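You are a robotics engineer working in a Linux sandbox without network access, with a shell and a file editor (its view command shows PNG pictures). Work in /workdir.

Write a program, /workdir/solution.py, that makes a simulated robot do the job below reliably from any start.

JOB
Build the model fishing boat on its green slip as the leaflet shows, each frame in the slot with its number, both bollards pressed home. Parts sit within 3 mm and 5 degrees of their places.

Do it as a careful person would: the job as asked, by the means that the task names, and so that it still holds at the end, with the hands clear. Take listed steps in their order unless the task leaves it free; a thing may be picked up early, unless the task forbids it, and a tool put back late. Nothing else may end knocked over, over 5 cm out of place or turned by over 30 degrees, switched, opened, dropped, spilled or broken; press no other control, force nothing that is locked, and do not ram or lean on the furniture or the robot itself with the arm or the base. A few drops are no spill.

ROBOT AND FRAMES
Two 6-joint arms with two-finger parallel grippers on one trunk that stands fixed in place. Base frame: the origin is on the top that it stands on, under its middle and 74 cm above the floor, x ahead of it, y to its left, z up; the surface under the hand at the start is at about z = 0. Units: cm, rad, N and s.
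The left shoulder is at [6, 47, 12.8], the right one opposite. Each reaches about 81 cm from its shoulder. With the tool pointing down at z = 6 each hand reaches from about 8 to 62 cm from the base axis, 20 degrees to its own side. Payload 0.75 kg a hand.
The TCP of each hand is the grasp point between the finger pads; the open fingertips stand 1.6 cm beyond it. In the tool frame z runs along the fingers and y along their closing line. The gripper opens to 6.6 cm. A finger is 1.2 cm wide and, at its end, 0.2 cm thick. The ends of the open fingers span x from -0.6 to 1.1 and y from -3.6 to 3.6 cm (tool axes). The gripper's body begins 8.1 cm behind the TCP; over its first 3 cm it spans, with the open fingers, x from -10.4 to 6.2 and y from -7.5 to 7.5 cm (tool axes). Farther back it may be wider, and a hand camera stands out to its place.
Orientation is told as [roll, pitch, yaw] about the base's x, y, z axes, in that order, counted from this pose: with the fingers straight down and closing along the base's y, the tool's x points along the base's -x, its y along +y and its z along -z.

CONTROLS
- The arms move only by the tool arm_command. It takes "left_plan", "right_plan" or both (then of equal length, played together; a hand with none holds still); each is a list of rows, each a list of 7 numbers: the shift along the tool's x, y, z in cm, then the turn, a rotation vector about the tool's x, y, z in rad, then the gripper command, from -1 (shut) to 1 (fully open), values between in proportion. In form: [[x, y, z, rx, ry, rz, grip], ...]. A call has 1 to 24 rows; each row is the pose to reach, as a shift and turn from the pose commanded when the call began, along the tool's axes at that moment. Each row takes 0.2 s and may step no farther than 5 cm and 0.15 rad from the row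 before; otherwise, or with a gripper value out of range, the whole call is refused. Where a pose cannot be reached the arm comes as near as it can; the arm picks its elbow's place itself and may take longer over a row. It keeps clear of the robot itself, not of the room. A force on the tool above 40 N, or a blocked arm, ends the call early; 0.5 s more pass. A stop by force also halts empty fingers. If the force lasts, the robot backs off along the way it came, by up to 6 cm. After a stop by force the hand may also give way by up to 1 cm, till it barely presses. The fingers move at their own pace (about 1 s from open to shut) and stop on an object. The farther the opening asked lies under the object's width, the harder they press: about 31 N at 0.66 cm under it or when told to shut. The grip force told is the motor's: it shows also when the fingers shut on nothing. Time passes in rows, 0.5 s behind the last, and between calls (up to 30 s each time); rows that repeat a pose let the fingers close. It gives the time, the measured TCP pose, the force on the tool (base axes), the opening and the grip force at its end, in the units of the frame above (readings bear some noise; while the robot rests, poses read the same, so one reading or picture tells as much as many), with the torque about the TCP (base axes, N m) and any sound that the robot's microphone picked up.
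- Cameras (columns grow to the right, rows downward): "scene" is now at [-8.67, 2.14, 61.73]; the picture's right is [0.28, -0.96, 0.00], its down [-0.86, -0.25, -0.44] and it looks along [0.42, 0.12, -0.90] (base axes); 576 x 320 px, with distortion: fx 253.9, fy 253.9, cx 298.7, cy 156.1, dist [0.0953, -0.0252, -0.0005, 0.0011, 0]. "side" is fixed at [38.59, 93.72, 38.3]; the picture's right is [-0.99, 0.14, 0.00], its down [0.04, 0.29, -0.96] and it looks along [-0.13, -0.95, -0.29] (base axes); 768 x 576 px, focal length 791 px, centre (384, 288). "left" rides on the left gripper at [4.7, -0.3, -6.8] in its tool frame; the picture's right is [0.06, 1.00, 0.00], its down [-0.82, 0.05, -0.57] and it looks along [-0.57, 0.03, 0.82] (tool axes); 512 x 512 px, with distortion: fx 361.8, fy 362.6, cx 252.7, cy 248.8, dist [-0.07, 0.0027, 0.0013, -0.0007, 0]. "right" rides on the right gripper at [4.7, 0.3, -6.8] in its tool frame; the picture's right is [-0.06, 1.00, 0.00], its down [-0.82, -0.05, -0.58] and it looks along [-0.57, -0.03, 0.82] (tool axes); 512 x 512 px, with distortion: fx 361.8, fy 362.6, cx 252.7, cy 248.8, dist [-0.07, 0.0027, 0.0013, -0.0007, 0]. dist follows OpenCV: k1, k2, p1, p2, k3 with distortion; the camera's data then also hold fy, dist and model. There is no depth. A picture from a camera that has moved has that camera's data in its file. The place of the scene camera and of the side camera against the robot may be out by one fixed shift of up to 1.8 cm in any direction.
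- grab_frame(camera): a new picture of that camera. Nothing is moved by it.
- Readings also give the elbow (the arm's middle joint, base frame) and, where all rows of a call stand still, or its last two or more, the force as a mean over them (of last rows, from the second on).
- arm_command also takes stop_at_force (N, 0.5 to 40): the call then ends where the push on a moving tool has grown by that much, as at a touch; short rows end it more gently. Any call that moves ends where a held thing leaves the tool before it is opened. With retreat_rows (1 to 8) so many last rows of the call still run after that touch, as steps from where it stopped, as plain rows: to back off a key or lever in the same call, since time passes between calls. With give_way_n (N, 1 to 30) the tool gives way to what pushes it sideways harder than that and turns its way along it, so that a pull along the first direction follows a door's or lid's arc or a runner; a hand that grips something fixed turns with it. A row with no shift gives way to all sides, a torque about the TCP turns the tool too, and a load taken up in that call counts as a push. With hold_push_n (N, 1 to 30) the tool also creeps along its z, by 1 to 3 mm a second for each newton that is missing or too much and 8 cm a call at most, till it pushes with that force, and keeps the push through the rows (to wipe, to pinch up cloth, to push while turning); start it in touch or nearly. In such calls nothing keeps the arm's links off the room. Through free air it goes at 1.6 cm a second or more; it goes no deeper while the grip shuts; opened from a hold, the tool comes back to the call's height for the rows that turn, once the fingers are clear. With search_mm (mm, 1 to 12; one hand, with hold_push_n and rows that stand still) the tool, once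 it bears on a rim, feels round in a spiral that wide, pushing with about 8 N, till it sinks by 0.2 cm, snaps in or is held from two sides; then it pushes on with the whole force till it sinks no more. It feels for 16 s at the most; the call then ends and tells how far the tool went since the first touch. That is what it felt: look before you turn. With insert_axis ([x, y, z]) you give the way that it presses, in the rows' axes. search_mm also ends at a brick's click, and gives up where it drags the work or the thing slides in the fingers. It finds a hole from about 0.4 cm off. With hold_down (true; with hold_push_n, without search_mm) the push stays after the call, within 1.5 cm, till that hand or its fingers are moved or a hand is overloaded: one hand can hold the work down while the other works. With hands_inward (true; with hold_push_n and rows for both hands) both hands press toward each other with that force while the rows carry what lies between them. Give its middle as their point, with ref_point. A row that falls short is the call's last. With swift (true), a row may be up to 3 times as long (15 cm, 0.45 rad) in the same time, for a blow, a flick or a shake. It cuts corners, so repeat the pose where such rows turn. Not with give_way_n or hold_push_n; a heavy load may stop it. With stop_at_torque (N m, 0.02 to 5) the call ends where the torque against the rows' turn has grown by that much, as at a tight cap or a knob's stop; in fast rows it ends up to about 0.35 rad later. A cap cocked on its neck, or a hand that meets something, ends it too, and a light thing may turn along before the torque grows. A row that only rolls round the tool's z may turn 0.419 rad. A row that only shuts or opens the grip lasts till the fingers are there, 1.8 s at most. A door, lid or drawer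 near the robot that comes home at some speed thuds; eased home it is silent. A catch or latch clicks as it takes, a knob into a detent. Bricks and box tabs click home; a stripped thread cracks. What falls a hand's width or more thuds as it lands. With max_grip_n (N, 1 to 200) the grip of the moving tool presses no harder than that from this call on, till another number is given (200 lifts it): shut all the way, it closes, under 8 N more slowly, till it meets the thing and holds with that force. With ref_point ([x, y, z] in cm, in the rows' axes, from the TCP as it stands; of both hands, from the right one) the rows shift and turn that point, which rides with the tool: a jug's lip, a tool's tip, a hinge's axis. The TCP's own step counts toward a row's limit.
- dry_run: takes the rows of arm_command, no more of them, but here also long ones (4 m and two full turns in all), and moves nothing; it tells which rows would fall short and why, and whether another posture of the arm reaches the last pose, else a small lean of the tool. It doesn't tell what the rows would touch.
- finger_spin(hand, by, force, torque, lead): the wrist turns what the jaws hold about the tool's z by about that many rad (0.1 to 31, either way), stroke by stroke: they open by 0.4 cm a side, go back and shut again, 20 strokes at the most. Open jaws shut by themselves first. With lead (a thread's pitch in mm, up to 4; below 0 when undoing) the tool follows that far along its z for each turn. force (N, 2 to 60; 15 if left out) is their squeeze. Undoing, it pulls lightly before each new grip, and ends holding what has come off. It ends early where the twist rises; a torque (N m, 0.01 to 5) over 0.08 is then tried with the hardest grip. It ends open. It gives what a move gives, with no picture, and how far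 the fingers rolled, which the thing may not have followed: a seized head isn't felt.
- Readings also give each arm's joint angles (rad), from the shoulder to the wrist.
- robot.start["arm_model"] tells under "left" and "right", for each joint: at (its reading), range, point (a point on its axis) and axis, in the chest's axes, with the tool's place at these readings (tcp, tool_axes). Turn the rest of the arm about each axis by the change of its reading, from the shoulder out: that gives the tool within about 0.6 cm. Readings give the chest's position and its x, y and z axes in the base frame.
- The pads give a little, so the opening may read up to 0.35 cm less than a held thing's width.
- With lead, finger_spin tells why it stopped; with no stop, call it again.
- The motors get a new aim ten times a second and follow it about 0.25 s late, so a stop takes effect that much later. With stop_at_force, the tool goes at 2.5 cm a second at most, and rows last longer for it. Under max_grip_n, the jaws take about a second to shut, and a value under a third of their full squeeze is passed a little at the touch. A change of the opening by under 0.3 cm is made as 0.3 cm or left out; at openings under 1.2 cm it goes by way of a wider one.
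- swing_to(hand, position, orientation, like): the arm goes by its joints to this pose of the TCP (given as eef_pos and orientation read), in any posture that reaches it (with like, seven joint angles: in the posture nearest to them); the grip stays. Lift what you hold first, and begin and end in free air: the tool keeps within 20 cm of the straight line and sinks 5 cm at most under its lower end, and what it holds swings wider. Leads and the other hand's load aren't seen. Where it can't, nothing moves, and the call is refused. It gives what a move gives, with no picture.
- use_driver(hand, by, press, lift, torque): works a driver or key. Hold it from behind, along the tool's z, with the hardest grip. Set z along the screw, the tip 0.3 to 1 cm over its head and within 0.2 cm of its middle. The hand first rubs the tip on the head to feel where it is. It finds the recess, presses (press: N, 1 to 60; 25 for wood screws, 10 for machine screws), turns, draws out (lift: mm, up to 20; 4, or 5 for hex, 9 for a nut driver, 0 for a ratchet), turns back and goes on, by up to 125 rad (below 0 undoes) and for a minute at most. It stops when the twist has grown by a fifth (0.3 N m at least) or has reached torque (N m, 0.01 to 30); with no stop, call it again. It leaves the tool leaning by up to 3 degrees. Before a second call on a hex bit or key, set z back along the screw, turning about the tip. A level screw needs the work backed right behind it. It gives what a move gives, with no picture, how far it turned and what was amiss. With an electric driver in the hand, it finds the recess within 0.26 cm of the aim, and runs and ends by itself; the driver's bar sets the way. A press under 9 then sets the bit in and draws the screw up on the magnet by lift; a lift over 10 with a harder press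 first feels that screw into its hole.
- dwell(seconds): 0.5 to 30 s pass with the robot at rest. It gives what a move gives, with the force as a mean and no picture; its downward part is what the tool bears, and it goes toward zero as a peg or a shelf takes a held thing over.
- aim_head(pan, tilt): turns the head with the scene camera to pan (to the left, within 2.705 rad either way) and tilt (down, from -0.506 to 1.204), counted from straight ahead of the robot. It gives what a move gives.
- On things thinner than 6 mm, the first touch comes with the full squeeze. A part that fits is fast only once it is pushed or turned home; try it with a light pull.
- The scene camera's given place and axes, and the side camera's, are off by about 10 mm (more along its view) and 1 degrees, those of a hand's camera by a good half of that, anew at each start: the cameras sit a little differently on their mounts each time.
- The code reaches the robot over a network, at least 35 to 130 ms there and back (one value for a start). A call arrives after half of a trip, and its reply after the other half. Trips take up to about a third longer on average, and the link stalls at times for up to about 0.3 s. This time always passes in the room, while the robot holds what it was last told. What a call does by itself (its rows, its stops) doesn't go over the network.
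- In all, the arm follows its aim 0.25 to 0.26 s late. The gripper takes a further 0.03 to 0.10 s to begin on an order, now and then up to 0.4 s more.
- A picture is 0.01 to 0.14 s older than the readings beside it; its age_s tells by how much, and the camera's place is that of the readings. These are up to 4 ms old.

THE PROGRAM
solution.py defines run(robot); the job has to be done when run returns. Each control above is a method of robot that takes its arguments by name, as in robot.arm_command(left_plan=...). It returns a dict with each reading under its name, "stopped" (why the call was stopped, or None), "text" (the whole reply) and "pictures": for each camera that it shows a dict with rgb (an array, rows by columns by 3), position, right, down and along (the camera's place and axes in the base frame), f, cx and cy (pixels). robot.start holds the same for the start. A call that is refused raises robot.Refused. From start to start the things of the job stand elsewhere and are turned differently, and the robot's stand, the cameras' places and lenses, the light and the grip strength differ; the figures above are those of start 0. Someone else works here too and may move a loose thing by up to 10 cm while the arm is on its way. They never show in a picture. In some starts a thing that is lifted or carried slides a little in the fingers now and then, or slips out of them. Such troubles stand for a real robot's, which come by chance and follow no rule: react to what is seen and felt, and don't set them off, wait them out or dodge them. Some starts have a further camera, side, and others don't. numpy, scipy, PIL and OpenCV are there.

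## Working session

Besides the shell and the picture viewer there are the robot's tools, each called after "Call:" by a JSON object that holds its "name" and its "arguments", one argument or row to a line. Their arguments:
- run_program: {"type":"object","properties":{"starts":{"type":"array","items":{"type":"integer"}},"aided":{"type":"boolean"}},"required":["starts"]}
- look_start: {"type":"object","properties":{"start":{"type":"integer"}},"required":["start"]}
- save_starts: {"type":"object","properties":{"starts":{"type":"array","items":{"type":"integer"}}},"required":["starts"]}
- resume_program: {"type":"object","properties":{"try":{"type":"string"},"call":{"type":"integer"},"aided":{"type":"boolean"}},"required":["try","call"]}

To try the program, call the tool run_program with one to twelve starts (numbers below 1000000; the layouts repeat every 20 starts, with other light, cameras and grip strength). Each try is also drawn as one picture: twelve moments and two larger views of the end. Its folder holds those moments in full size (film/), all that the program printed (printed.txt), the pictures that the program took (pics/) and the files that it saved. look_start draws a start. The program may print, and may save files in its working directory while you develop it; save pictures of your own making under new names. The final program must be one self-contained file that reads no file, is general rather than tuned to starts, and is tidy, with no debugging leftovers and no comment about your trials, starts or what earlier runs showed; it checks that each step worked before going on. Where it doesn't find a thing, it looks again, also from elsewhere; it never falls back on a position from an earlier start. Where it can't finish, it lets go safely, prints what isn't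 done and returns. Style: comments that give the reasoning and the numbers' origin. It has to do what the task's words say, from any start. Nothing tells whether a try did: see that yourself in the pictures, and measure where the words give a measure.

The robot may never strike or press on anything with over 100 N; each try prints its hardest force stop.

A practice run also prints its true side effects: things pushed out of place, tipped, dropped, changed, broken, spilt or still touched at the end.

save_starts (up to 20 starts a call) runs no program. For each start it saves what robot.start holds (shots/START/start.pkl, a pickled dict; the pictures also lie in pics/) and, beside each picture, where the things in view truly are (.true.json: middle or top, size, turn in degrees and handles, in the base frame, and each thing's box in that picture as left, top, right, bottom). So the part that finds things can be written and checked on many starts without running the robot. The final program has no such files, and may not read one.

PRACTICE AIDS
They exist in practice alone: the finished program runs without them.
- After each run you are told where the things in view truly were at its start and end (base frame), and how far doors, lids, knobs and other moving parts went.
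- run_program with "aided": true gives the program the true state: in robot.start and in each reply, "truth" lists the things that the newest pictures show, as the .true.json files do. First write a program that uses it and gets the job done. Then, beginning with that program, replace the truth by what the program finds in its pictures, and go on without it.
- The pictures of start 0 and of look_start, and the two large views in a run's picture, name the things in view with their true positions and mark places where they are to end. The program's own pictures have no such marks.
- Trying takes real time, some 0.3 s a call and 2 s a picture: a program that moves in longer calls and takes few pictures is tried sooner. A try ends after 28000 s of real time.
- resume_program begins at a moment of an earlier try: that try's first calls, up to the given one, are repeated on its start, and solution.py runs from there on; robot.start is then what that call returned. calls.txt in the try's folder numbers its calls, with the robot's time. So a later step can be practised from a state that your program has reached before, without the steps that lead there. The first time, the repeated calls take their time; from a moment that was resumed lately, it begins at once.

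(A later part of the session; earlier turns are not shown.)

```bash
cd /workdir && cat src/job.py src/dev.py
```

```text
from scout import *

# ---- The job ----

# From a part's middle to the farthest place where it meets its seat.
REACH = dict(keel=(0, 8.8, 0), frame=(0.5, 0, 0), stringer=(0, 8.8, 0), deck=(0, 16, 0), wheelhouse=(2, 2.6, 0),
             hatch=(1.6, 1.8, 0), roof=(2, 2.6, 0), funnel=(0, 0, 0), bollard=(0, 0, 0), mast=(0, 0, 0))
PASSING, LAYING = 3.0, 9.0       # the costs of passing a part to the other hand, and of laying it down to take it anew


def fmt(d):
    return '%s mm %s deg' % ((np.array(d[:3]) * 10).round(1), np.degrees(d[3:]).round(1))


class Builder(Scout):
    def seat(self, name):
        """Where a part belongs, given where the part that carries it lies."""
        mate, place, _ = JOINTS[name]
        return self.belief.pose(mate) @ pose(place)

    def misfit(self, name):
        """How far a part is from its seat: the shift of its middle (cm) and its turn (degrees)."""
        mesh, off = MESHES[name], inv(self.seat(name)) @ self.belief.pose(name)
        turn = np.arccos(min(off[2, 2], 1)) if is_round(name) else np.linalg.norm(rotvec(off @ turns(name)), axis=1).min()
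        return np.linalg.norm(apply(off, mesh.centre) - mesh.centre), np.degrees(turn)

    # Choosing hands and grasps

    def rise(self, name):
        """How far a part must go straight up to be clear of its seat."""
        return EZ * (JOINTS[name][2][0] + 1.6)

    def lift(self, name):
        """How far a part must go straight up to be clear of what it lies in; a rack is at most 1.8 cm deep."""
        return EZ * max(3.5, self.rise(name)[2] * (self.misfit(name)[0] < 4))

    def costs(self, hand, name, places, G, widths, rise):
        """For each of these places of a part and each of these grasps, the cost of taking or leaving it so."""
        tools = (np.array(places)[:, None] @ G).reshape(-1, 4, 4)
        cost = ease(self.belief, self.room(hand, [name], []), tools, np.tile(widths, len(places)), rise)
        return cost.reshape(len(places), len(G))

    def seat_costs(self, hand, name, G, widths):
        """The cost of putting a part in its seat with each grasp, for each way round."""
        return self.costs(hand, name, self.seat(name) @ turns(name), G, widths, self.rise(name))

    def put_costs(self, name):
        """For each hand, the cost of putting a part in its seat with each of its grasps."""
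        G, widths, _ = grasps(name)
        # For a round part, the grasps that differ only by a turn about its axis cost the same.
        kinds, back = np.unique(twins(name) if is_round(name) else np.arange(len(G)), return_inverse=True)
        return {hand: self.seat_costs(hand, name, G[kinds], widths[kinds]).min(0)[back] for hand in HANDS}

    def passing(self, name, put, giver, width):
        """The cost of each grasp for a hand that takes a part from the other's grasp and puts it in its seat."""
        G, widths, extra = grasps(name)
        cost, k = put + extra, np.isfinite(put)
        cost[k] += PASSING + crowding(giver, width, G[k], widths[k])
        return cost

    def plan(self, name):
        """The hand and grasp with which a part is best taken from where it lies."""
        G, widths, extra = grasps(name)
        put = self.put_costs(name)
        take = {hand: self.costs(hand, name, [self.belief.pose(name)], G, widths, self.lift(name))[0] + extra for hand in HANDS}
        totals = {hand: take[hand] + put[hand].clip(max=LAYING) for hand in HANDS}
        if min(total.min() for total in totals.values()) > 6:
            for hand in HANDS:
                for k in np.argsort(take[hand])[:min(np.isfinite(take[hand]).sum(), 30)]:
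                    onward = self.passing(name, put[other(hand)], G[k], widths[k]).min()
                    totals[hand][k] = min(totals[hand][k], take[hand][k] + onward)
        hand = min(totals, key=lambda hand: totals[hand].min())
        k = totals[hand].argmin()
        if not np.isfinite(totals[hand][k]):
            raise Trouble('neither hand can get at it')
        debug('plan', name, hand, totals[hand][k].round(2), 'put', put[hand][k].round(2), apply(G[k], TIP).round(1), G[k][:3, 2].round(2), G[k][:3, 0].round(2))
        return hand, G[k], widths[k]

    # Taking

    def expect(self, hand, name):
        if belied(self.look(hand), name):
            raise Trouble('it is not where it was')

    def take(self, hand, name, G, width):
        b, arm = self.belief, self.arms[hand]
        giver = b.holder[name] if b.holder[name] in HANDS else None
        tools = np.array([b.pose(name) @ G @ pose((0, 0, z)) for z in (-3, -1.5, 0)])
        room, lift = self.room(hand, [name], None if giver else []), self.lift(name)
        opening = next((w for w in width + np.array([2.6, 1.9]) if room.clearance(b.solve(hand, tools), w).min() > 0.4), width + SPARE)
        if not giver:
            self.rest(other(hand))
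        arm.jaws(min(opening, WIDEST))
        self.travel(hand, b.solve(hand, tools[0]))
        self.expect(hand, name)
        arm.slide(b.pose(name) @ G @ pose((0, 0, -1.2)))
        self.expect(hand, name)
        arm.slide(b.pose(name) @ G)
        debug('at grasp', fmt(difference(b.pose(name) @ G, b.tool(hand))))
        before = b.holder[name]
        b.hand_over(name, hand)
        arm.shut(25)
        debug('width', b.width[hand], arm.reply[hand + '_finger_force'])
        # The pads give, so the opening reads up to 0.35 cm less than the part's width.
        if not max(width - 0.45, 0.2) < b.width[hand] < width + 0.25:
            b.hand_over(name, before)
            arm.jaws(min(opening, WIDEST))
            raise Trouble('the fingers did not shut on it')
        # The fingers bring the part to their middle.
        b.loosen(name, (0.05, 0.15, 0.05), (0.03, 0.02, 0.03), b.tool(hand) @ pose(TIP))
        if giver:
            self.arms[giver].jaws(b.width[giver] + SPARE)
            self.arms[giver].slide(b.tool(giver) @ pose((0, 0, -4)), 1.0)
        else:
            arm.slide(pose(lift) @ b.tool(hand), 0.8)
        self.expect(hand, name)
        debug('in hand', fmt(difference(G, inv(b.value[name]))))

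    def offer(self, hand, name, G):
        """Holds a part where the other hand can take it by the grasp G, if there is such a place."""
        b, rng = self.belief, self.belief.rng
        n = 6000
        places = np.tile(np.eye(4), (n, 1, 1))
        places[:, :3, :3] = Rot.random(n, random_state=rng).as_matrix()
        places[:, :3, 3] = rng.uniform((-3, -14, 18), (14, 14, 26), (n, 3))
        tools = {hand: places @ inv(b.value[name]), other(hand): places @ G}
        q = {h: b.solve(h, tools[h]) for h in HANDS}
        back = b.solve(other(hand), tools[other(hand)] @ BACK)
        cost = sum(0.3 / slack(x).clip(1e-3) + 0.15 * (x[:, 3] ** 2 + 0.3 * x[:, 5] ** 2) for x in (*q.values(), back))
        for k in np.argsort(cost)[:20]:
            mine = self.room(hand, partner=[]).clearance(q[hand][k:k + 1], b.width[hand], self.load(hand), 3)
            theirs = self.room(other(hand), [name], [q[hand][k]]).clearance(np.array([q[other(hand)][k], back[k]]), 2.0)
            if cost[k] < 15 and mine.min() > 2.9 and theirs.min() > 0.5:
                self.rest(other(hand))
                self.travel(hand, q[hand][k])
                return True
        return False

    def pass_on(self, hand, name):
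        """Passes a part to the other hand, if that can then put it in its seat."""
        b, taker = self.belief, other(hand)
        G, widths, _ = grasps(name)
        cost = self.passing(name, self.put_costs(name)[taker], inv(b.value[name]), b.width[hand])
        for k in np.argsort(cost)[:4]:
            if cost[k] < 12 and self.offer(hand, name, G[k]):
                debug('pass', name, cost[k].round(2))
                self.take(taker, name, G[k], widths[k])
                return True
        return False

    def lay_down(self, hand):
        """Lays a held part on free ground, if possible so that a hand can take it from there to its seat."""
        b, arm, rng, n = self.belief, self.arms[hand], self.belief.rng, 4000
        name = b.held(hand)
        mesh, grip = MESHES[name], inv(b.value[name])
        # The last way to lay it is as it hangs from the fingers, though it may then fall over.
        ways = [rest @ turn for rest in resting(name) for turn in turns(name)] + [grounded(mesh, -grip[:3, 2])]
        ways = np.array([T for T in ways if (T @ grip)[2, 2] < -0.6])
        way = rng.integers(len(ways), size=n)
        places = np.tile(np.eye(4), (n, 1, 1))
        places[:, :3, :3] = Rot.from_rotvec(rng.uniform(-np.pi, np.pi, (n, 1)) * EZ).as_matrix()
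        places[:, :2, 3] = rng.uniform((-14, -30), (20, 30), (n, 2))
        places[:, 2, 3] = floor(places[:, :2, 3])
        places = places @ ways[way]
        points = apply(places, cloud(mesh, max(COARSE, mesh.radius / 6)))
        room = self.room(hand, partner=[])
        free = (room.coarse.query(points + 2 * EZ, distance_upper_bound=2)[0].min(1) > 1.9) & (np.ptp(floor(points[..., :2]), axis=1) == 0)
        free &= room.coarse.query(places[:, :3, 3] + 4 * EZ, distance_upper_bound=4)[0] > 3.5
        places, way = places[free][:400], way[free][:400]
        cost = self.costs(hand, name, pose(0.15 * EZ) @ places, grip[None], np.array([b.width[hand]]), 3.5 * EZ)[:, 0]
        cost += 5 * (way == len(ways) - 1)
        best = np.argsort(cost)[:min(np.isfinite(cost).sum(), 60)]
        if not len(best):
            raise Trouble('there is no place to lay it down')
        G, widths, extra = grasps(name)
        onward = np.full(len(best), LAYING)
        for taker, put in self.put_costs(name).items():
            k = np.isfinite(put)
            if k.any():
                onward = np.minimum(onward, (self.costs(taker, name, places[best], G[k], widths[k], 3.5 * EZ) + (put + extra)[k]).min(1))
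        place = places[best[(cost[best] + onward).argmin()]]
        debug('lay', name, place[:3, 3].round(1), place[2, :3].round(2), (cost[best] + onward).min().round(2))
        self.rest(other(hand))
        self.travel(hand, b.solve(hand, pose(3.5 * EZ) @ place @ grip))
        for height in (1.2, 0.05):
            self.look(hand)
            arm.slide(pose(height * EZ) @ place @ inv(b.value[name]), 0.5)
        self.release(hand, name, 'board')

    # Putting

    def best_seat(self, hand, name):
        """The turn of its seat in which a held part is best put down, or None if this grasp cannot do it."""
        b = self.belief
        cost = self.seat_costs(hand, name, inv(b.value[name])[None], np.array([b.width[hand] - 0.3]))[:, 0]
        return turns(name)[cost.argmin()] if np.isfinite(cost.min()) else None

    def sway(self, name, belief):
        """How uncertain (cm) the places where a part meets its seat are, mainly sideways."""
        ends = apply(belief.pose(name), np.outer((1, -1), REACH[kind(name)]))
        return max(np.linalg.norm(belief.doubt(name, JOINTS[name][0], end) * (1, 1, 0.3, 1, 1, 0)) for end in ends)

    def watch(self, eye, name, way, tries=3):
        """The free hand looks at a part in the other's fingers till its place against its seat is sure."""
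        b = self.belief
        self.arms[eye].jaws(WIDEST)
        for _ in range(tries):
            # A view that can tell the part's place all by itself is wanted, since the part may slip later on.
            later = b.copy()
            later.loosen(name, 0.05, 0.01)
            point = apply(b.pose(name), (0, 0, -0.8))
            self.travel(eye, self.viewpoint(eye, point, lambda seen: self.sway(name, seen), later, partner=way))
            self.expect(eye, name)
            debug('  sway %.2f' % (10 * self.sway(name, b)))
            if self.sway(name, b) < 0.05:
                break

    def put(self, hand, name, turn):
        b, arm, eye = self.belief, self.arms[hand], other(hand)
        mate, _, rims = JOINTS[name]
        ends = np.outer((1, -1), REACH[kind(name)])

        def tool(height):
            return self.seat(name) @ turn @ pose((0, 0, height)) @ inv(b.value[name])

        def off():
            """How far the ends of the part are beside their places, and the heights of the lower and the higher."""
            d = apply(inv(self.seat(name) @ turn) @ b.pose(name), ends) - ends
            debug('      off', (d * 10).round(1).tolist(), arm.reply[hand + '_contact_force'])
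            return np.linalg.norm(d[:, :2], axis=1).max(), d[:, 2].min(), d[:, 2].max()

        def press(height):
            arm.slide(tool(height), 0.3, False)
            b.loosen(name, 0.03, 0.01, b.tool(hand) @ pose(TIP))
            self.look(eye)
            return off()[2]

        way = b.solve(hand, np.array([tool(rims[0] + 1.6), tool(0), tool(0) @ BACK]))
        if self.room(eye, [name], way).clearance(b.angles(eye)[None], WIDEST, None, 3)[0] < 2.9:
            self.rest(eye)
        self.travel(hand, way[0])
        self.expect(hand, name)
        self.watch(eye, name, way)
        for rim in rims:
            for peck in range(14):
                arm.slide(tool(rim + 0.4), 0.3)
                if peck == 0:
                    self.look(eye)
                if off()[0] < 0.1 + 0.01 * peck and press(rim - 0.55) < rim - 0.25:
                    break
                arm.slide(tool(rim + 1.2), 0.3, False)
            else:
                raise Trouble('it does not go in')
        if press(-0.3) > 0.25:
            raise Trouble('it does not go down')
        self.release(hand, name, mate)
        self.look(eye)
        self.look(hand)
        debug('seated', name, fmt(difference(self.seat(name) @ turn, b.pose(name))), b.doubt(name, mate).round(3))

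    def release(self, hand, name, holder):
        b, arm = self.belief, self.arms[hand]
        arm.slide(b.tool(hand), learn=False)
        b.hand_over(name, holder)
        arm.jaws(min(b.width[hand] + SPARE, WIDEST))
        b.loosen(name, 0.05, 0.015)
        arm.slide(b.tool(hand) @ BACK, 1.0)

    def fit(self, name):
        b = self.belief
        for _ in range(6):
            hand = b.holder[name] if b.holder[name] in HANDS else None
            turn = hand and self.best_seat(hand, name)
            if turn is not None:
                return self.put(hand, name, turn)
            if not hand:
                taker, G, width = self.plan(name)
                self.take(taker, name, G, width)
            elif not self.pass_on(hand, name):
                self.lay_down(hand)
                self.check(name)
        raise Trouble('no grasp leads to its place')
import os
os.environ['OMP_NUM_THREADS']='1'; os.environ['OPENBLAS_NUM_THREADS']='1'
import sys,pickle,time
sys.path.insert(0,'/workdir/src'); sys.path.insert(0,'/workdir')
from job import *
from dv import overlay
import arm as _arm
def _setstate(b,st):
    b.__dict__.update(st); b.holder={k:v or 'board' for k,v in b.holder.items()}
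Belief.__setstate__=_setstate
class Spy:
    """counts calls, so that a run can be resumed"""
    def __init__(s,robot): s._r=robot; s.n=0; s.start=robot.start; s.Refused=robot.Refused
    def __getattr__(s,k):
        f=getattr(s._r,k)
        def g(**kw):
            s.n+=1; return f(**kw)
        return g
class Dev(Builder):
    def __init__(s,robot):
        super().__init__(Spy(robot)); s.k=0; s.tag=''; os.makedirs('o',exist_ok=True)
    def shoot(s,hand):
        b=s.belief; before=b.copy(); data=s.robot.grab_frame(camera=hand)['pictures'][hand]; s.lens[hand]=Picture(data)
        sup=b.see(s.lens[hand],hand)
        im=overlay(s.lens[hand],*b.seen); cv2.putText(im,f'{s.k} {hand} {s.tag}',(8,28),0,.9,(0,255,255),2); cv2.imwrite(f'o/{s.k:03d}.jpg',im)
        if hasattr(before,'seen'): del before.seen
        pickle.dump((dict(data),hand,before),open(f'o/{s.k:03d}.pkl','wb'))
        A=pose([0,0,10]); d=difference(before.camera(hand)@A,b.camera(hand)@A)
        print(f'  [{s.k} {hand[0]} {s.tag}] jump %.1f'%(np.linalg.norm(d[:3])*10),' '.join('%s:%.2f/%d'%(n,x,c) for n,(x,c) in sup.items() if (x<.55 and c>15) or b.holder.get(n) in HANDS))
        s.k+=1; return sup
    def save(s,name):
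        r=s.robot
        st={k:v for k,v in s.__dict__.items() if k not in('robot','arms')}
        pickle.dump((st,{h:{k:v for k,v in a.__dict__.items() if k not in('robot','belief')} for h,a in s.arms.items()},r.n),open(f'ck_{name}.pkl','wb')); print('CHECKPOINT',name,'call',r.n)
    @classmethod
    def restore(cls,robot,path):
        s=cls.__new__(cls); st,arms,n=pickle.load(open(path,'rb')); s.__dict__.update(st); s.robot=Spy(robot); s.robot.n=n; s.arms={}
        for h in HANDS:
            a=Arm.__new__(Arm); a.pull=np.zeros(6); a.__dict__.update(arms[h]); a.robot=s.robot; a.belief=s.belief; s.arms[h]=a
        os.makedirs('o',exist_ok=True); return s
def show(s,name,views):
    """holds a part up to the other camera; views are (point, direction of sight, distance) in the part's frame"""
    b=s.belief; h=b.holder[name]; e=other(h); s.arms[e].jaws(WIDEST); tag=s.tag; s.tag='show '+name
    for P,v,d in views:
        for up in (EZ,-EZ,EX,EY,-EX,-EY):
            if abs(unit(v)@up)>.9: continue
            C=pose(np.array(P)-unit(v)*d,axes(v,up)); G=C@inv(b.value[e+' mount'])
            if not np.isfinite(crowding(inv(b.value[name]),b.width[h],np.array([G]),[5.4])[0]): continue
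            try:
                if not s.offer(h,name,G): continue
                s.travel(e,b.solve(e,b.pose(name)@G)); s.look(e); print('SHOWN',name,s.k-1); break
            except Trouble as x: print('show',x)
    s.tag=tag
VIEWS=dict(frame=[((0,0,2.4),EY,14),((0,0,1.5),(0,-1,.8),13)],stringer=[((0,8,0),(1,0,.1),12),((0,-8,0),(.5,.5,1),12)],deck=[((0,-9,0),(.2,0,1),20),((0,12,0),(1,0,.3),14)],
 wheelhouse=[((0,0,0),(.3,.2,1),13),((0,0,1),(0,1,.05),14)],hatch=[((0,0,0),(.5,.3,1),12),((0,0,.5),(0,1,0),13),((0,0,.5),(1,0,0),13)],roof=[((0,0,0),(.5,.3,1),13),((0,0,.5),(0,1,0),14)],
 funnel=[((0,0,0),(.3,.2,1),11),((0,0,1),(1,0,0),11)],bollard=[((0,0,.6),(1,0,0),10.5),((0,0,.6),(0,1,0),10.5)],mast=[((0,0,1),(1,0,0),11),((0,0,1),(0,1,0),11)])
class Show(Dev):
    def best_seat(s,hand,name):
        if name not in s.__dict__.setdefault('shown',[]): s.shown.append(name); show(s,name,VIEWS[kind(name)])
        return super().best_seat(hand,name)
```

```bash
cd /workdir && cat src/belief.py src/kit.py
```

```text
import copy
from scipy.linalg import block_diag
from sight import *
from kit import *

# ---- What the robot believes ----


def weigh(S, weight):
    """The weighted transpose of one body's edge samples, for least squares.

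    Errors of shape and shading are shared by a body's edges, so no number of them says more than about 0.1 mm
    and 0.1 degrees."""
    W = S['twist'].T * weight
    floor = adjoint(pose(S['P'].mean(0))) * np.repeat((0.008, 0.0015), 3)
    return np.linalg.solve(np.eye(6) + W @ S['twist'] @ floor @ floor.T, W)


class Belief:
    """One Kalman filter over the robot's place, the errors of its arms and cameras, and the pose of every part.

    The tools truly lie several degrees from where they are read. Fixed joint offsets, sag under gravity and the
    camera's seat explain that to about 0.5 mm; the rest is play, which is forgotten as a joint moves."""

    PLAY = np.array([0.0015, 0.0015, 0.0015, 0.002, 0.002, 0.002])

    def __init__(self, stand, start):
        self.value, self.at, self.cov = {}, {}, np.zeros((0, 0))
        self.q, self.width, self.holder = {}, {}, {}
        self.rng = np.random.default_rng(0)
        self.add('stand', stand, [1.5, 1.5, 0.1, 0.002, 0.002, 0.03])
        for hand in HANDS:
            self.q[hand], self.width[hand] = joints(start, hand), start[hand + '_width']
            mount = inv(fk(hand, self.q[hand])) @ Picture(start['pictures'][hand]).told
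            self.add(hand + ' mount', mount, [0.3, 0.3, 0.6, 0.008, 0.008, 0.008])
            self.add(hand + ' offset', np.zeros(6), [0.015, 0.015, 0.02, 0.025, 0.03, 0.03])
            self.add(hand + ' sag', np.zeros(6), [1e-4, 0.01, 0.01, 0.01, 0.01, 1e-4])
            self.add(hand + ' play', np.zeros(6), self.PLAY)
            self.add(hand + ' jaws', np.zeros(2), [0.015, 0.015])

    def add(self, name, value, sigma):
        """Enters a quantity anew, unrelated to all others."""
        if name not in self.at:
            n = len(self.cov)
            self.at[name] = slice(n, n + len(sigma))
            self.cov = np.pad(self.cov, (0, len(sigma)))
        k = self.at[name]
        self.value[name] = value
        self.cov[k], self.cov[:, k] = 0, 0
        self.cov[k, k] = np.diag(np.square(sigma))

    def place(self, name, T, shift, turn):
        """Enters a part that lies loose at about T, to within a shift and a turn in the board's axes."""
        self.holder[name] = 'board'
        self.add(name, T, np.full(6, 1e-4))
        self.loosen(name, shift, turn)

    def forget(self, name):
        for rider in [part for part, holder in self.holder.items() if holder == name]:
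            self.hand_over(rider, 'board')
        self.holder.pop(name, None)

    def loosen(self, name, shift, turn, frame=None):
        """A part may have shifted and turned by this much, in the given frame or else about its own middle."""
        T = self.pose(name)
        A = adjoint(inv(T) @ (pose(self.middle(name)) if frame is None else frame))
        L = A * np.r_[np.broadcast_to(shift, 3), np.broadcast_to(turn, 3)]
        self.cov[self.at[name], self.at[name]] += L @ L.T

    def slip(self, name, scale):
        """A held part may have slipped by about scale (cm), mainly along the pads."""
        pads = self.tool(self.holder[name]) @ pose(TIP)
        self.loosen(name, scale * np.array([1, 0.4, 1]), scale * np.array([0.2, 0.4, 0.2]), pads)

    def fade(self, name, keep, sigma):
        k = self.at[name]
        keep = np.broadcast_to(keep, self.value[name].shape)
        self.value[name] = self.value[name] * keep
        self.cov[k] *= keep[:, None]
        self.cov[:, k] *= keep
        self.cov[k, k] += np.diag((1 - keep ** 2) * np.square(sigma))

    def copy(self):
        twin = copy.copy(self)
        for name in ('value', 'at', 'cov', 'q', 'width', 'holder'):
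            setattr(twin, name, getattr(self, name).copy())
        return twin

    def read(self, hand, q, width=None):
        self.fade(hand + ' play', np.exp(-np.abs(q - self.q[hand]) / 0.03), self.PLAY)
        self.q[hand] = q
        if width is not None:
            self.fade(hand + ' jaws', np.exp(-abs(width - self.width[hand]) / 0.1), 0.015)
            self.width[hand] = width

    def hand_over(self, name, holder):
        """From now on the part rides with this holder: a hand, the board or another part."""
        T, before = self.pose(name), self.twist(name)
        self.holder[name], self.value[name] = holder, inv(self.pose(holder)) @ T
        F = np.eye(len(self.cov))
        F[self.at[name]] = adjoint(inv(T)) @ (before - self.twist(holder))
        self.cov = F @ self.cov @ F.T

    def held(self, hand):
        return next((name for name, holder in self.holder.items() if holder == hand), None)

    # Poses in the board's frame

    @staticmethod
    def load(hand, q):
        """Gravity's torque on each joint, as a share of its greatest, for equal masses at elbow, wrist and hand."""
        frames, J = links(hand, q), joint_twists(hand, q)
        masses = ((2, frames[2][:3, 3]), (3, frames[3][:3, 3]), (6, apply(frames[6], (0, 0, -11))))
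        torque = sum(-(J[2] + J[3] * p[1] - J[4] * p[0]) * (np.arange(6) < n) for n, p in masses)
        return torque / (1, 150, 70, 9, 9, 1)

    def error(self, hand, q):
        return self.value[hand + ' offset'] + self.value[hand + ' sag'] * self.load(hand, q) + self.value[hand + ' play']

    def angles(self, hand):
        return self.q[hand] + self.error(hand, self.q[hand])

    def tool(self, hand):
        return self.value['stand'] @ fk(hand, self.angles(hand))

    def camera(self, hand):
        return self.tool(hand) @ self.value[hand + ' mount']

    def pose(self, name):
        if name in self.holder:
            return self.pose(self.holder[name]) @ self.value[name]
        return self.tool(name) if name in HANDS else np.eye(4)

    def middle(self, name):
        return apply(self.pose(name), MESHES[name].centre)

    def solve(self, hand, T):
        """The true joint angles that put the tool at T."""
        return ik(hand, inv(self.value['stand']) @ T)

    # How each pose moves with the filter's state, as a motion about the board's origin

    def tool_twist(self, hand):
        A = np.zeros((6, len(self.cov)))
        A[:, self.at['stand']] = adjoint(self.value['stand'])
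        J = adjoint(self.value['stand']) @ joint_twists(hand, self.angles(hand))
        A[:, self.at[hand + ' offset']] = A[:, self.at[hand + ' play']] = J
        A[:, self.at[hand + ' sag']] = J * self.load(hand, self.q[hand])
        return A

    def twist(self, name):
        if name in self.holder:
            A = self.twist(self.holder[name])
            A[:, self.at[name]] = adjoint(self.pose(name))
            return A
        hand = name.split()[0]
        A = self.tool_twist(hand) if hand in HANDS else np.zeros((6, len(self.cov)))
        if name.endswith('camera'):
            A[:, self.at[hand + ' mount']] = adjoint(self.camera(hand))
        elif 'finger' in name:
            A[:3, self.at[hand + ' jaws'].start + name.endswith('-')] = self.tool(hand)[:3, 1]
        return A

    def doubt(self, name, against='board', point=None):
        """Standard deviations of a part's place and turn against another body, in the board's axes."""
        point = self.middle(name) if point is None else point
        A = adjoint(pose(-np.asarray(point))) @ (self.twist(name) - self.twist(against))
        return np.sqrt(np.einsum('ij,jk,ik->i', A, self.cov, A).clip(0))

    def bodies(self, eye):
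        out = [(name, MESHES[name], np.eye(4)) for name in ('table', 'leaflet', 'board')]
        out += [(name, MESHES[name], self.value['stand'] @ T) for name, T in STAND]
        out += [(name, MESHES[name], self.pose(name)) for name in self.holder]
        for hand in HANDS:
            frames = self.value['stand'] @ np.array(links(hand, self.angles(hand)))
            for k, side in enumerate('+-'):
                y = (0.5 - k) * self.width[hand] + self.value[hand + ' jaws'][k]
                out.append((f'{hand} finger {side}', MESHES['finger ' + side], frames[6] @ pose((0, y, 0))))
            if hand != eye:
                out += [('arm', mesh, frames[link] @ T) for link, mesh, T in ARM_MESHES]
        return out

    def shift(self, base, step):
        for name, k in self.at.items():
            self.value[name] = base[name] @ nudge(step[k]) if base[name].ndim == 2 else base[name] + step[k]

    def tell(self, A, residual, sigma):
        """An ordinary measurement: A times the state's error was found to be residual, give or take sigma."""
        gain = self.cov @ A.T @ np.linalg.inv(A @ self.cov @ A.T + np.diag(np.square(sigma)))
        self.shift(dict(self.value), gain @ residual)
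        self.cov = self.cov - gain @ A @ self.cov

    # Pictures

    def view(self, picture, hand):
        view = View(picture, self.camera(hand), self.bodies(hand))
        eye = self.twist(hand + ' camera')
        view.twists = np.array([self.twist(name) - eye for name in view.names])
        return view

    def foresee(self, picture, hand, q):
        """The belief as it would be after a picture from joint angles q that showed just what is expected."""
        twin = self.copy()
        twin.read(hand, q - self.error(hand, q))
        view = twin.view(picture, hand)
        S = view.sample(8)
        contrast = (np.abs(S['expect']).max(1) / 0.5).clip(0, 1) ** 2
        seen = np.flatnonzero(np.bincount(S['owner'], contrast, len(view.names)) > 3)
        if len(seen):
            M = block_diag(*(weigh(pick(S, mine), 0.5 * contrast[mine]) @ S['twist'][mine]
                             for mine in S['owner'] == seen[:, None]))
            A = np.concatenate(view.twists[seen])
            AP = A @ twin.cov
            twin.cov -= AP.T @ np.linalg.solve(np.eye(len(M)) + M @ AP @ A.T, M @ AP)
        return twin

    def acquire(self, picture, hand):
        """Wide search: a step of the state that brings every doubtful body to within a pixel or two of its picture.

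        First the hand's own fingers, which fix the camera's seat, then the board with all that is sure on it,
        which fixes the arm, then the other hand and each doubtful part by itself."""
        base, cov, step = dict(self.value), self.cov, np.zeros(len(self.cov))
        view = self.view(picture, hand)
        S = view.sample(8)
        parts = [name for name in view.names if name in self.holder]
        sure = [name for name in parts if self.holder[name] not in HANDS
                and (self.doubt(name) * np.repeat((1, MESHES[name].radius), 3)).max() < 0.25]
        groups = [[f'{hand} finger +', f'{hand} finger -'], ['board'] + sure]
        groups += [[name] for name in parts if name not in sure]
        groups += [[f'{other(hand)} finger +', f'{other(hand)} finger -']]
        for group in groups:
            owners = [view.names.index(name) for name in group if name in view.names]
            mine = pick(S, np.isin(S['owner'], owners))
            if len(mine['P']) < 8:
                continue
            A = view.twists[owners[0]]
            size, ways = np.linalg.eigh(A @ cov @ A.T)
            spread = ways * np.sqrt(size.clip(1e-12))
            J = mine['twist'] @ spread / np.sqrt(len(mine['P']))
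            if np.linalg.norm(J) < 1.8:
                continue
            u, _ = search(picture, view.camera, lambda scale: view.sample_of(owners, scale), spread, self.rng)
            J = np.linalg.qr(J, mode='r')
            H, found = J @ np.linalg.solve(spread, A), J @ u
            gain = cov @ H.T @ np.linalg.inv(H @ cov @ H.T + 0.4 ** 2 * np.eye(len(H)))
            step, cov = step + gain @ found, cov - gain @ H @ cov
            self.shift(base, step)
            view = self.view(picture, hand)
            S = view.sample(8)
        self.value = base
        return step

    def see(self, picture, hand):
        """Takes a picture in. What it does not bear out is loosened and fitted again, and the better fit is kept."""
        for arm in HANDS:
            self.fade(arm + ' play', 0.96, self.PLAY)
        prior = dict(self.value), self.cov.copy()
        support = self.fit(picture, hand)
        for scale in (1, 2.5):
            poor = [name for name, (share, count) in support.items() if share < 0.6 and count >= 15]
            if not poor:
                break
            best = self.value, self.cov, self.seen
            self.value, self.cov = dict(prior[0]), prior[1].copy()
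            for name in poor:
                arm = next((h for h in HANDS if name.startswith(h)), hand)
                if self.holder.get(name) in HANDS:
                    self.slip(name, 0.2 * scale)
                elif name in self.holder:
                    self.loosen(name, 0.1 * scale, 0.025 * scale)
                elif name == 'board' or arm != hand:
                    k = self.at[arm + ' play']
                    self.cov[k, k] += np.diag((2 * scale * self.PLAY) ** 2)
            again = self.fit(picture, hand)
            gain = sum((again[name][0] - share) * count for name, (share, count) in support.items() if name in again)
            if gain > 0.1 * min(support[name][1] for name in poor) + 4:
                support = again
            else:
                self.value, self.cov, self.seen = best
        # Pictures share their errors, so many of them must not add up to certainty.
        for name in support.keys() & self.holder.keys():
            self.loosen(name, 0.003, 0.0005)
        return support

    def fit(self, picture, hand):
        """Fits everything in view to the picture's edges.

        Returns, for each body in view, the share of its clear edges that the picture bears out, and their number."""
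        step = self.acquire(picture, hand)
        base = dict(self.value)
        size, ways = np.linalg.eigh(self.cov)
        L = ways * np.sqrt(size.clip(1e-14))
        u = np.linalg.solve(L, step)
        for widths, least in (((3, 2.2, 1.6), 0), ((1.6, 1.2, 1, 1), 0.3)):
            self.shift(base, L @ u)
            view, origin = self.view(picture, hand), u
            S = view.sample(4)
            where, score = edge_profiles(picture, S, int(2.5 * widths[0] + 2))
            A, owner = view.twists @ L, S['owner']
            clear = (np.abs(S['expect']).max(1) > 0.25) | S['unknown']
            for width in widths:
                offset = (S['twist'] * (A @ (u - origin))[owner]).sum(1)
                found, weight = match(where, score, offset, width)
                weight = weight / (1 + ((found - offset) / width) ** 2)
                H, g, support = np.eye(len(u)), np.zeros(len(u)), {}
                for k, name in enumerate(view.names):
                    mine = owner == k
                    if (mine & clear).sum() < 4:
                        continue
                    support[name] = ((weight[mine & clear] > 0.25).mean(), (mine & clear).sum())
                    if support[name][0] < least:
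                        continue
                    J, W = S['twist'][mine], weigh(pick(S, mine), weight[mine] / (1.3 * width) ** 2)
                    H += A[k].T @ W @ J @ A[k]
                    g += A[k].T @ W @ (found[mine] + J @ A[k] @ origin)
                u = np.linalg.solve(H, g)
        self.shift(base, L @ u)
        self.cov = L @ np.linalg.solve(H, L.T)
        self.seen = S, found - offset, weight
        return support
from mesh import *

# ---- The kit ----
# All sizes were measured by fitting these shapes to hand-camera pictures of the kit (to about 0.02 cm).
# Places are in the board's frame: origin on the table under the slip's middle, x toward the leaflet, y aft.
# A part's origin is the middle of its underside, with its axes as it sits in the finished boat.

BOARD_TOP, BLOCK_TOP, KEEL_HEIGHT, FRAME_HEIGHT, DECK_THICK = 0.9, 4.7, 5.8, 5.2, 0.4
FLATS = (((10.5, 0), (31.95, 83.95), BOARD_TOP), ((0, 0), (8.94, 35.92), 2.87))     # the board and the slip
TABS = ((-8.8, 2.0), (8.8, 3.0))                              # y and length
SLOT_Y = {n: -11.0 + 4.4 * (n - 1) for n in range(1, 7)}
RACK_ORDER = (1, 6, 4, 2, 5, 3)
NOTCH_X = 2.6
PAD_Y, SOCKET_Y = (-13.0, 14.0), {'tall mast': -9.2, 'short mast': 10.8}
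PLINTH_Y, PEG_Y, COAMING_Y = 5.4, 0.2, -4.6
HOLDER_Y = {'tall mast': -22.5, 'short mast': -27.5, 'bollard 1': -32.5, 'bollard 2': -37.5}
MAST_LENGTH = {'tall mast': 12.5, 'short mast': 9.0}
# A frame's half width, and the power of the superellipse that its side follows from a flat foot up.
FRAME_SHAPE = {1: (2.69, 1.23), 2: (4.3, 1.7), 3: (5.1, 2.4), 4: (5.4, 3.2), 5: (4.9, 2.2), 6: (4.1, 1.5)}


def board_mesh():
    """The board with all that is fixed to it: the slip, its blocks, the racks and the holders."""
    m = Mesh()
    for (middle, size, top), bottom, paint in zip(FLATS, (0, BOARD_TOP), ('board', 'slip')):
        m.box(*middle, *size, bottom, top, paint)
    for y, length in TABS:
        m.socket(0, y, rect(2.2, length + 1.41), rect(0.54, length + 0.05), 2.87, BLOCK_TOP, 'block')
    for side in (-1, 1):
        for y, length in TABS:
            m.box(23.3 + side * 0.64, y, 0.69, length + 1, BOARD_TOP, 2.3, 'board')
        for k in range(6):
            m.box(-2.5 + 5.2 * k + side * 0.648, 33.5, 0.69, 4.39, BOARD_TOP, 2.3, 'board')
        for y in (20.8, 24.4):
            m.box(12.5 + side * 6.5, y, 0.8, 1.6, BOARD_TOP, 1.8, 'board')
        m.box(13.7, side * 8.5, 5.0, 0.8, BOARD_TOP, 1.8, 'board')
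        m.box(11.5, -24.5 + side, 2.4, 0.78, BOARD_TOP, 1.5, 'board')
        m.box(20.5, -34.5 + side * 1.6, 3.2, 0.78, BOARD_TOP, 1.5, 'board')
    for name, y in HOLDER_Y.items():
        half, hole, top = (0.99, 0.445, 2.7) if name in MAST_LENGTH else (0.89, 0.34, 1.7)
        m.socket(2, y, square(half), circle(hole), BOARD_TOP, top, 'board')
    return m


def keel_mesh():
    top = KEEL_HEIGHT
    side = [(14, 0), (14, 3.2), (17, 4.6), (17, 6.95), (16.85, 7.15), (15.95, 7.15), (15.8, 6.95), (15.8, top)]
    for y in sorted(SLOT_Y.values(), reverse=True):
        side += [(y + a, z) for a, z in mirrored([(0.41, top), (0.275, top - 0.2), (0.275, 3.2)])]
    side += [(-15.8, top), (-15.8, 6.95), (-15.95, 7.15), (-17.05, 7.15), (-17.2, 6.95), (-17.06, 6.0),
             (-16.37, 3.33), (-14.7, 0.87), (-12.2, 0)]
    for y, length in TABS:
        side += [(y - a, z) for a, z in mirrored([(length / 2, 0), (length / 2, -1.6)])]
    m = Mesh().prism(side, 0, -0.25, 0.25, 'ply').lead_in(0, 0.9, 0.5, 26.2, 0, 'ply')
    for y, length in TABS:
        m.lead_in(0, y, 0.5, length, -1.6, 'ply')
    for n, y in SLOT_Y.items():
        m.prism(circle(0.63) + (y, 1.8), 0, -0.26, 0.26, f'dot {n}')
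    return m


def frame_mesh(n):
    width, power = FRAME_SHAPE[n]
    top, foot = FRAME_HEIGHT, 0.9
    half = [(0.26, 2.6), (0.26, 0.2), (0.4, 0)]
    half += [(foot + (width - foot) * (1 - (1 - z / top) ** power) ** (1 / power), z)
             for z in (0, 0.1, 0.4, 0.9, 1.6, 2.4, 3.3, 4.2, top)]
    if n > 1:
        half += [(NOTCH_X + a, z) for a, z in mirrored([(0.54, top), (0.43, top - 0.2), (0.43, 4.37)])]
    m = Mesh().prism(mirrored(half), 1, -0.25, 0.25, 'ply')
    return m.prism(circle(0.64) + (0, 3.9), 1, -0.26, 0.26, f'dot {n}')


def deck_mesh():
    half = [(0.283, -15.77), (0.283, -16.8), (0.72, -16.8), (3.1, -11), (4.6, -6.6), (5.4, -2.2), (5.6, 2.2),
            (5.2, 6.6), (4.4, 11), (3.7, 14), (2.7, 16.8), (0.283, 16.8), (0.283, 15.77)]
    z = DECK_THICK
    m = Mesh().prism(mirrored(half), 2, 0, z, 'deck')
    for y in PAD_Y:
        m.socket(0, y, square(0.795), circle(0.31), z, 1.2, 'redwood')
    for y in SOCKET_Y.values():
        m.socket(0, y, circle(0.795), circle(0.4), z, 1.8, 'redwood')
    m.stack(0, PLINTH_Y, [(rect(4.12, 5.32), z), (rect(4.12, 5.32), 0.9), (rect(3.76, 4.96), 1.1)], 'redwood')
    m.turned(0, PEG_Y, [(0.485, z), (0.485, 1.5), (0.35, 1.7)], 'redwood')
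    return m.socket(0, COAMING_Y, rect(3.99, 4.39), rect(3.2, 3.6), z, 1.7, 'redwood')


def wheelhouse_mesh():
    m = Mesh().socket(0, 0, rect(4.8, 6), rect(4.19, 5.39), 0, 4.2, 'white')
    for side in (-1, 1):
        for y in (-1.7, 0, 1.7):
            m.prism(rect(1.19, 1.09) + (y, 3.05), 0, side * 2.39, side * 2.41, 'glass')
        for x in (-1, 1):
            m.prism(rect(1.49, 1.09) + (x, 3.05), 1, side * 2.99, side * 3.01, 'glass')
    return m


def lid_mesh(plate, plug, paint):
    levels = [(rect(*plug) - 0.15 * np.sign(rect(1, 1)), 0), (rect(*plug), 0.2), (rect(*plug), 0.8)]
    return Mesh().box(0, 0, *plate, 0.8, 1.2, paint).stack(0, 0, levels, 'spar')


def mast_mesh(length, tip):
    profile = [(0.27, 0), (0.39, 0.2), (0.39, 0.6 * length), (0.305, length - 1.58), (0.27, length - 0.1), (0.19, length)]
    return Mesh().turned(0, 0, profile, ['spar', 'spar', 'spar', tip, tip])


def finger_mesh(side):
    """A finger in the tool's frame with the gripper shut; each section is z, then x and y of its corners."""
    sections = [(1.6, -0.21, 0.78, 0.78, 0, 0.13), (-2.47, -1.7, 1.72, 1.59, 0.404, 1.94),
                (-3.46, -2.08, 2.2, 1.95, 0.513, 2.24), (-4.7, -2.55, 2.66, 2.71, 0.639, 2.32),
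                (-5.4, -1.61, 1.83, 1.83, 0.6, 2.33), (-7.0, -1.61, 1.83, 1.83, 0.6, 2.33)]
    m = Mesh().loft([[(back, side * inner, z), (front, side * inner, z), (corner, side * outer, z),
                      (back, side * outer, z)] for z, back, front, corner, inner, outer in sections], 'robot')
    return m.box(0.1, side * 3.0, 3.8, 2.4, -7.0, -4.4, 'unknown', sure=False)


# The rest of an arm as boxes: the link that carries each (6 is the tool), its middle, size and pitch.
ARM_BOXES = [(6, (0.1, 0, -8.2), (4.6, 14.2, 3.0), 0), (6, (-0.4, 0, -12.8), (5.0, 4.4, 6.4), 0),
             (6, (5.2, 0, -7.8), (1.6, 1.6, 1.6), -0.6), (6, (-7.7, 0, -11.4), (4.8, 4.8, 3.0), 0.44),
             (6, (-4.2, 0, -12.4), (3.4, 2.4, 2.4), 0), (4, (0.3, 0, 2.2), (6.6, 5.4, 8.0), 0),
             (3, (0, 0, -5.0), (4.4, 6.0, 12.0), 0), (2, (0, 0, 9.0), (5.0, 7.0, 24.0), 0),
             (1, (0, 0, 15.0), (8.0, 9.0, 32.0), 0)]


def box_mesh(size, paint, sure=False):
    return Mesh().box(0, 0, size[0], size[1], -size[2] / 2, size[2] / 2, paint, sure=sure).done()


def make_meshes():
    meshes = {'board': board_mesh(), 'keel': keel_mesh(), 'deck': deck_mesh(), 'wheelhouse': wheelhouse_mesh(),
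              'hatch': lid_mesh((4.38, 4.78), (3.15, 3.55), 'hatch'), 'roof': lid_mesh((5.4, 6.6), (4.14, 5.35), 'roof'),
              'funnel': Mesh().turned(0, 0, [(0.975, 0), (0.975, 4.62), (1, 4.63), (1, 5.7), (0.9, 5.8)],
                                      ['ochre', 'black', 'black', 'black']),
              'tall mast': mast_mesh(12.5, 'white'), 'short mast': mast_mesh(9.0, 'black'),
              'finger +': finger_mesh(1), 'finger -': finger_mesh(-1),
              'table': Mesh().box(9, -1.5, 84, 135, -1, 0, 'table', sure=False),
              'post': Mesh().turned(0, 0, [(7, 0), (7, 9), (3.5, 13), (3.5, 60)], 'unknown', sure=False),
              'foot': Mesh().turned(0, 0, [(10.5, 0), (10.5, 2), (7.5, 2.5), (7.5, 16)], 'unknown', sure=False),
              # The leaflet leans back by 30 degrees; its foot varies by 2 cm, so its edges are not used.
              'leaflet': Mesh().prism([(28.5, 0), (44.5, 28), (48, 0)], 1, -20, 21, 'unknown', sure=False)}
    for n in SLOT_Y:
        meshes[f'frame {n}'] = frame_mesh(n)
    for n in (1, 2):
        meshes[f'stringer {n}'] = Mesh().box(0, 0, 0.8, 20.4, 0, 0.8, 'walnut')
        meshes[f'bollard {n}'] = Mesh().turned(0, 0, [(0.19, 0), (0.285, 0.18), (0.285, 0.69), (0.53, 0.69), (0.53, 1.8),
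                                                      (0.67, 1.8), (0.67, 2.02), (0.5, 2.19)], 'black')
    return {name: mesh.done() for name, mesh in meshes.items()}


MESHES = make_meshes()
ARM_MESHES = [(link, box_mesh(size, 'robot'), pose(middle, rot(EY * pitch))) for link, middle, size, pitch in ARM_BOXES]

STAND = [('post', pose())] + [('foot', pose(SHOULDER[hand] * (1, 1, 0))) for hand in HANDS]     # in the base frame


def racked():
    """Where the board's racks, rests and holders keep the parts that have one."""
    across = rot(EZ * np.pi / 2)
    places = {'keel': pose((23.3, 0, 2.7)), 'deck': pose((13.7, 0, 1.8))}
    places.update({name: pose((2, HOLDER_Y[name], BOARD_TOP)) for name in MAST_LENGTH})
    places.update({f'frame {n}': pose((-2.5 + 5.2 * k, 33.5, BOARD_TOP), across) for k, n in enumerate(RACK_ORDER)})
    places.update({f'stringer {n}': pose((12.5, y, 1.8), across) for n, y in ((1, 20.8), (2, 24.4))})
    return places
```

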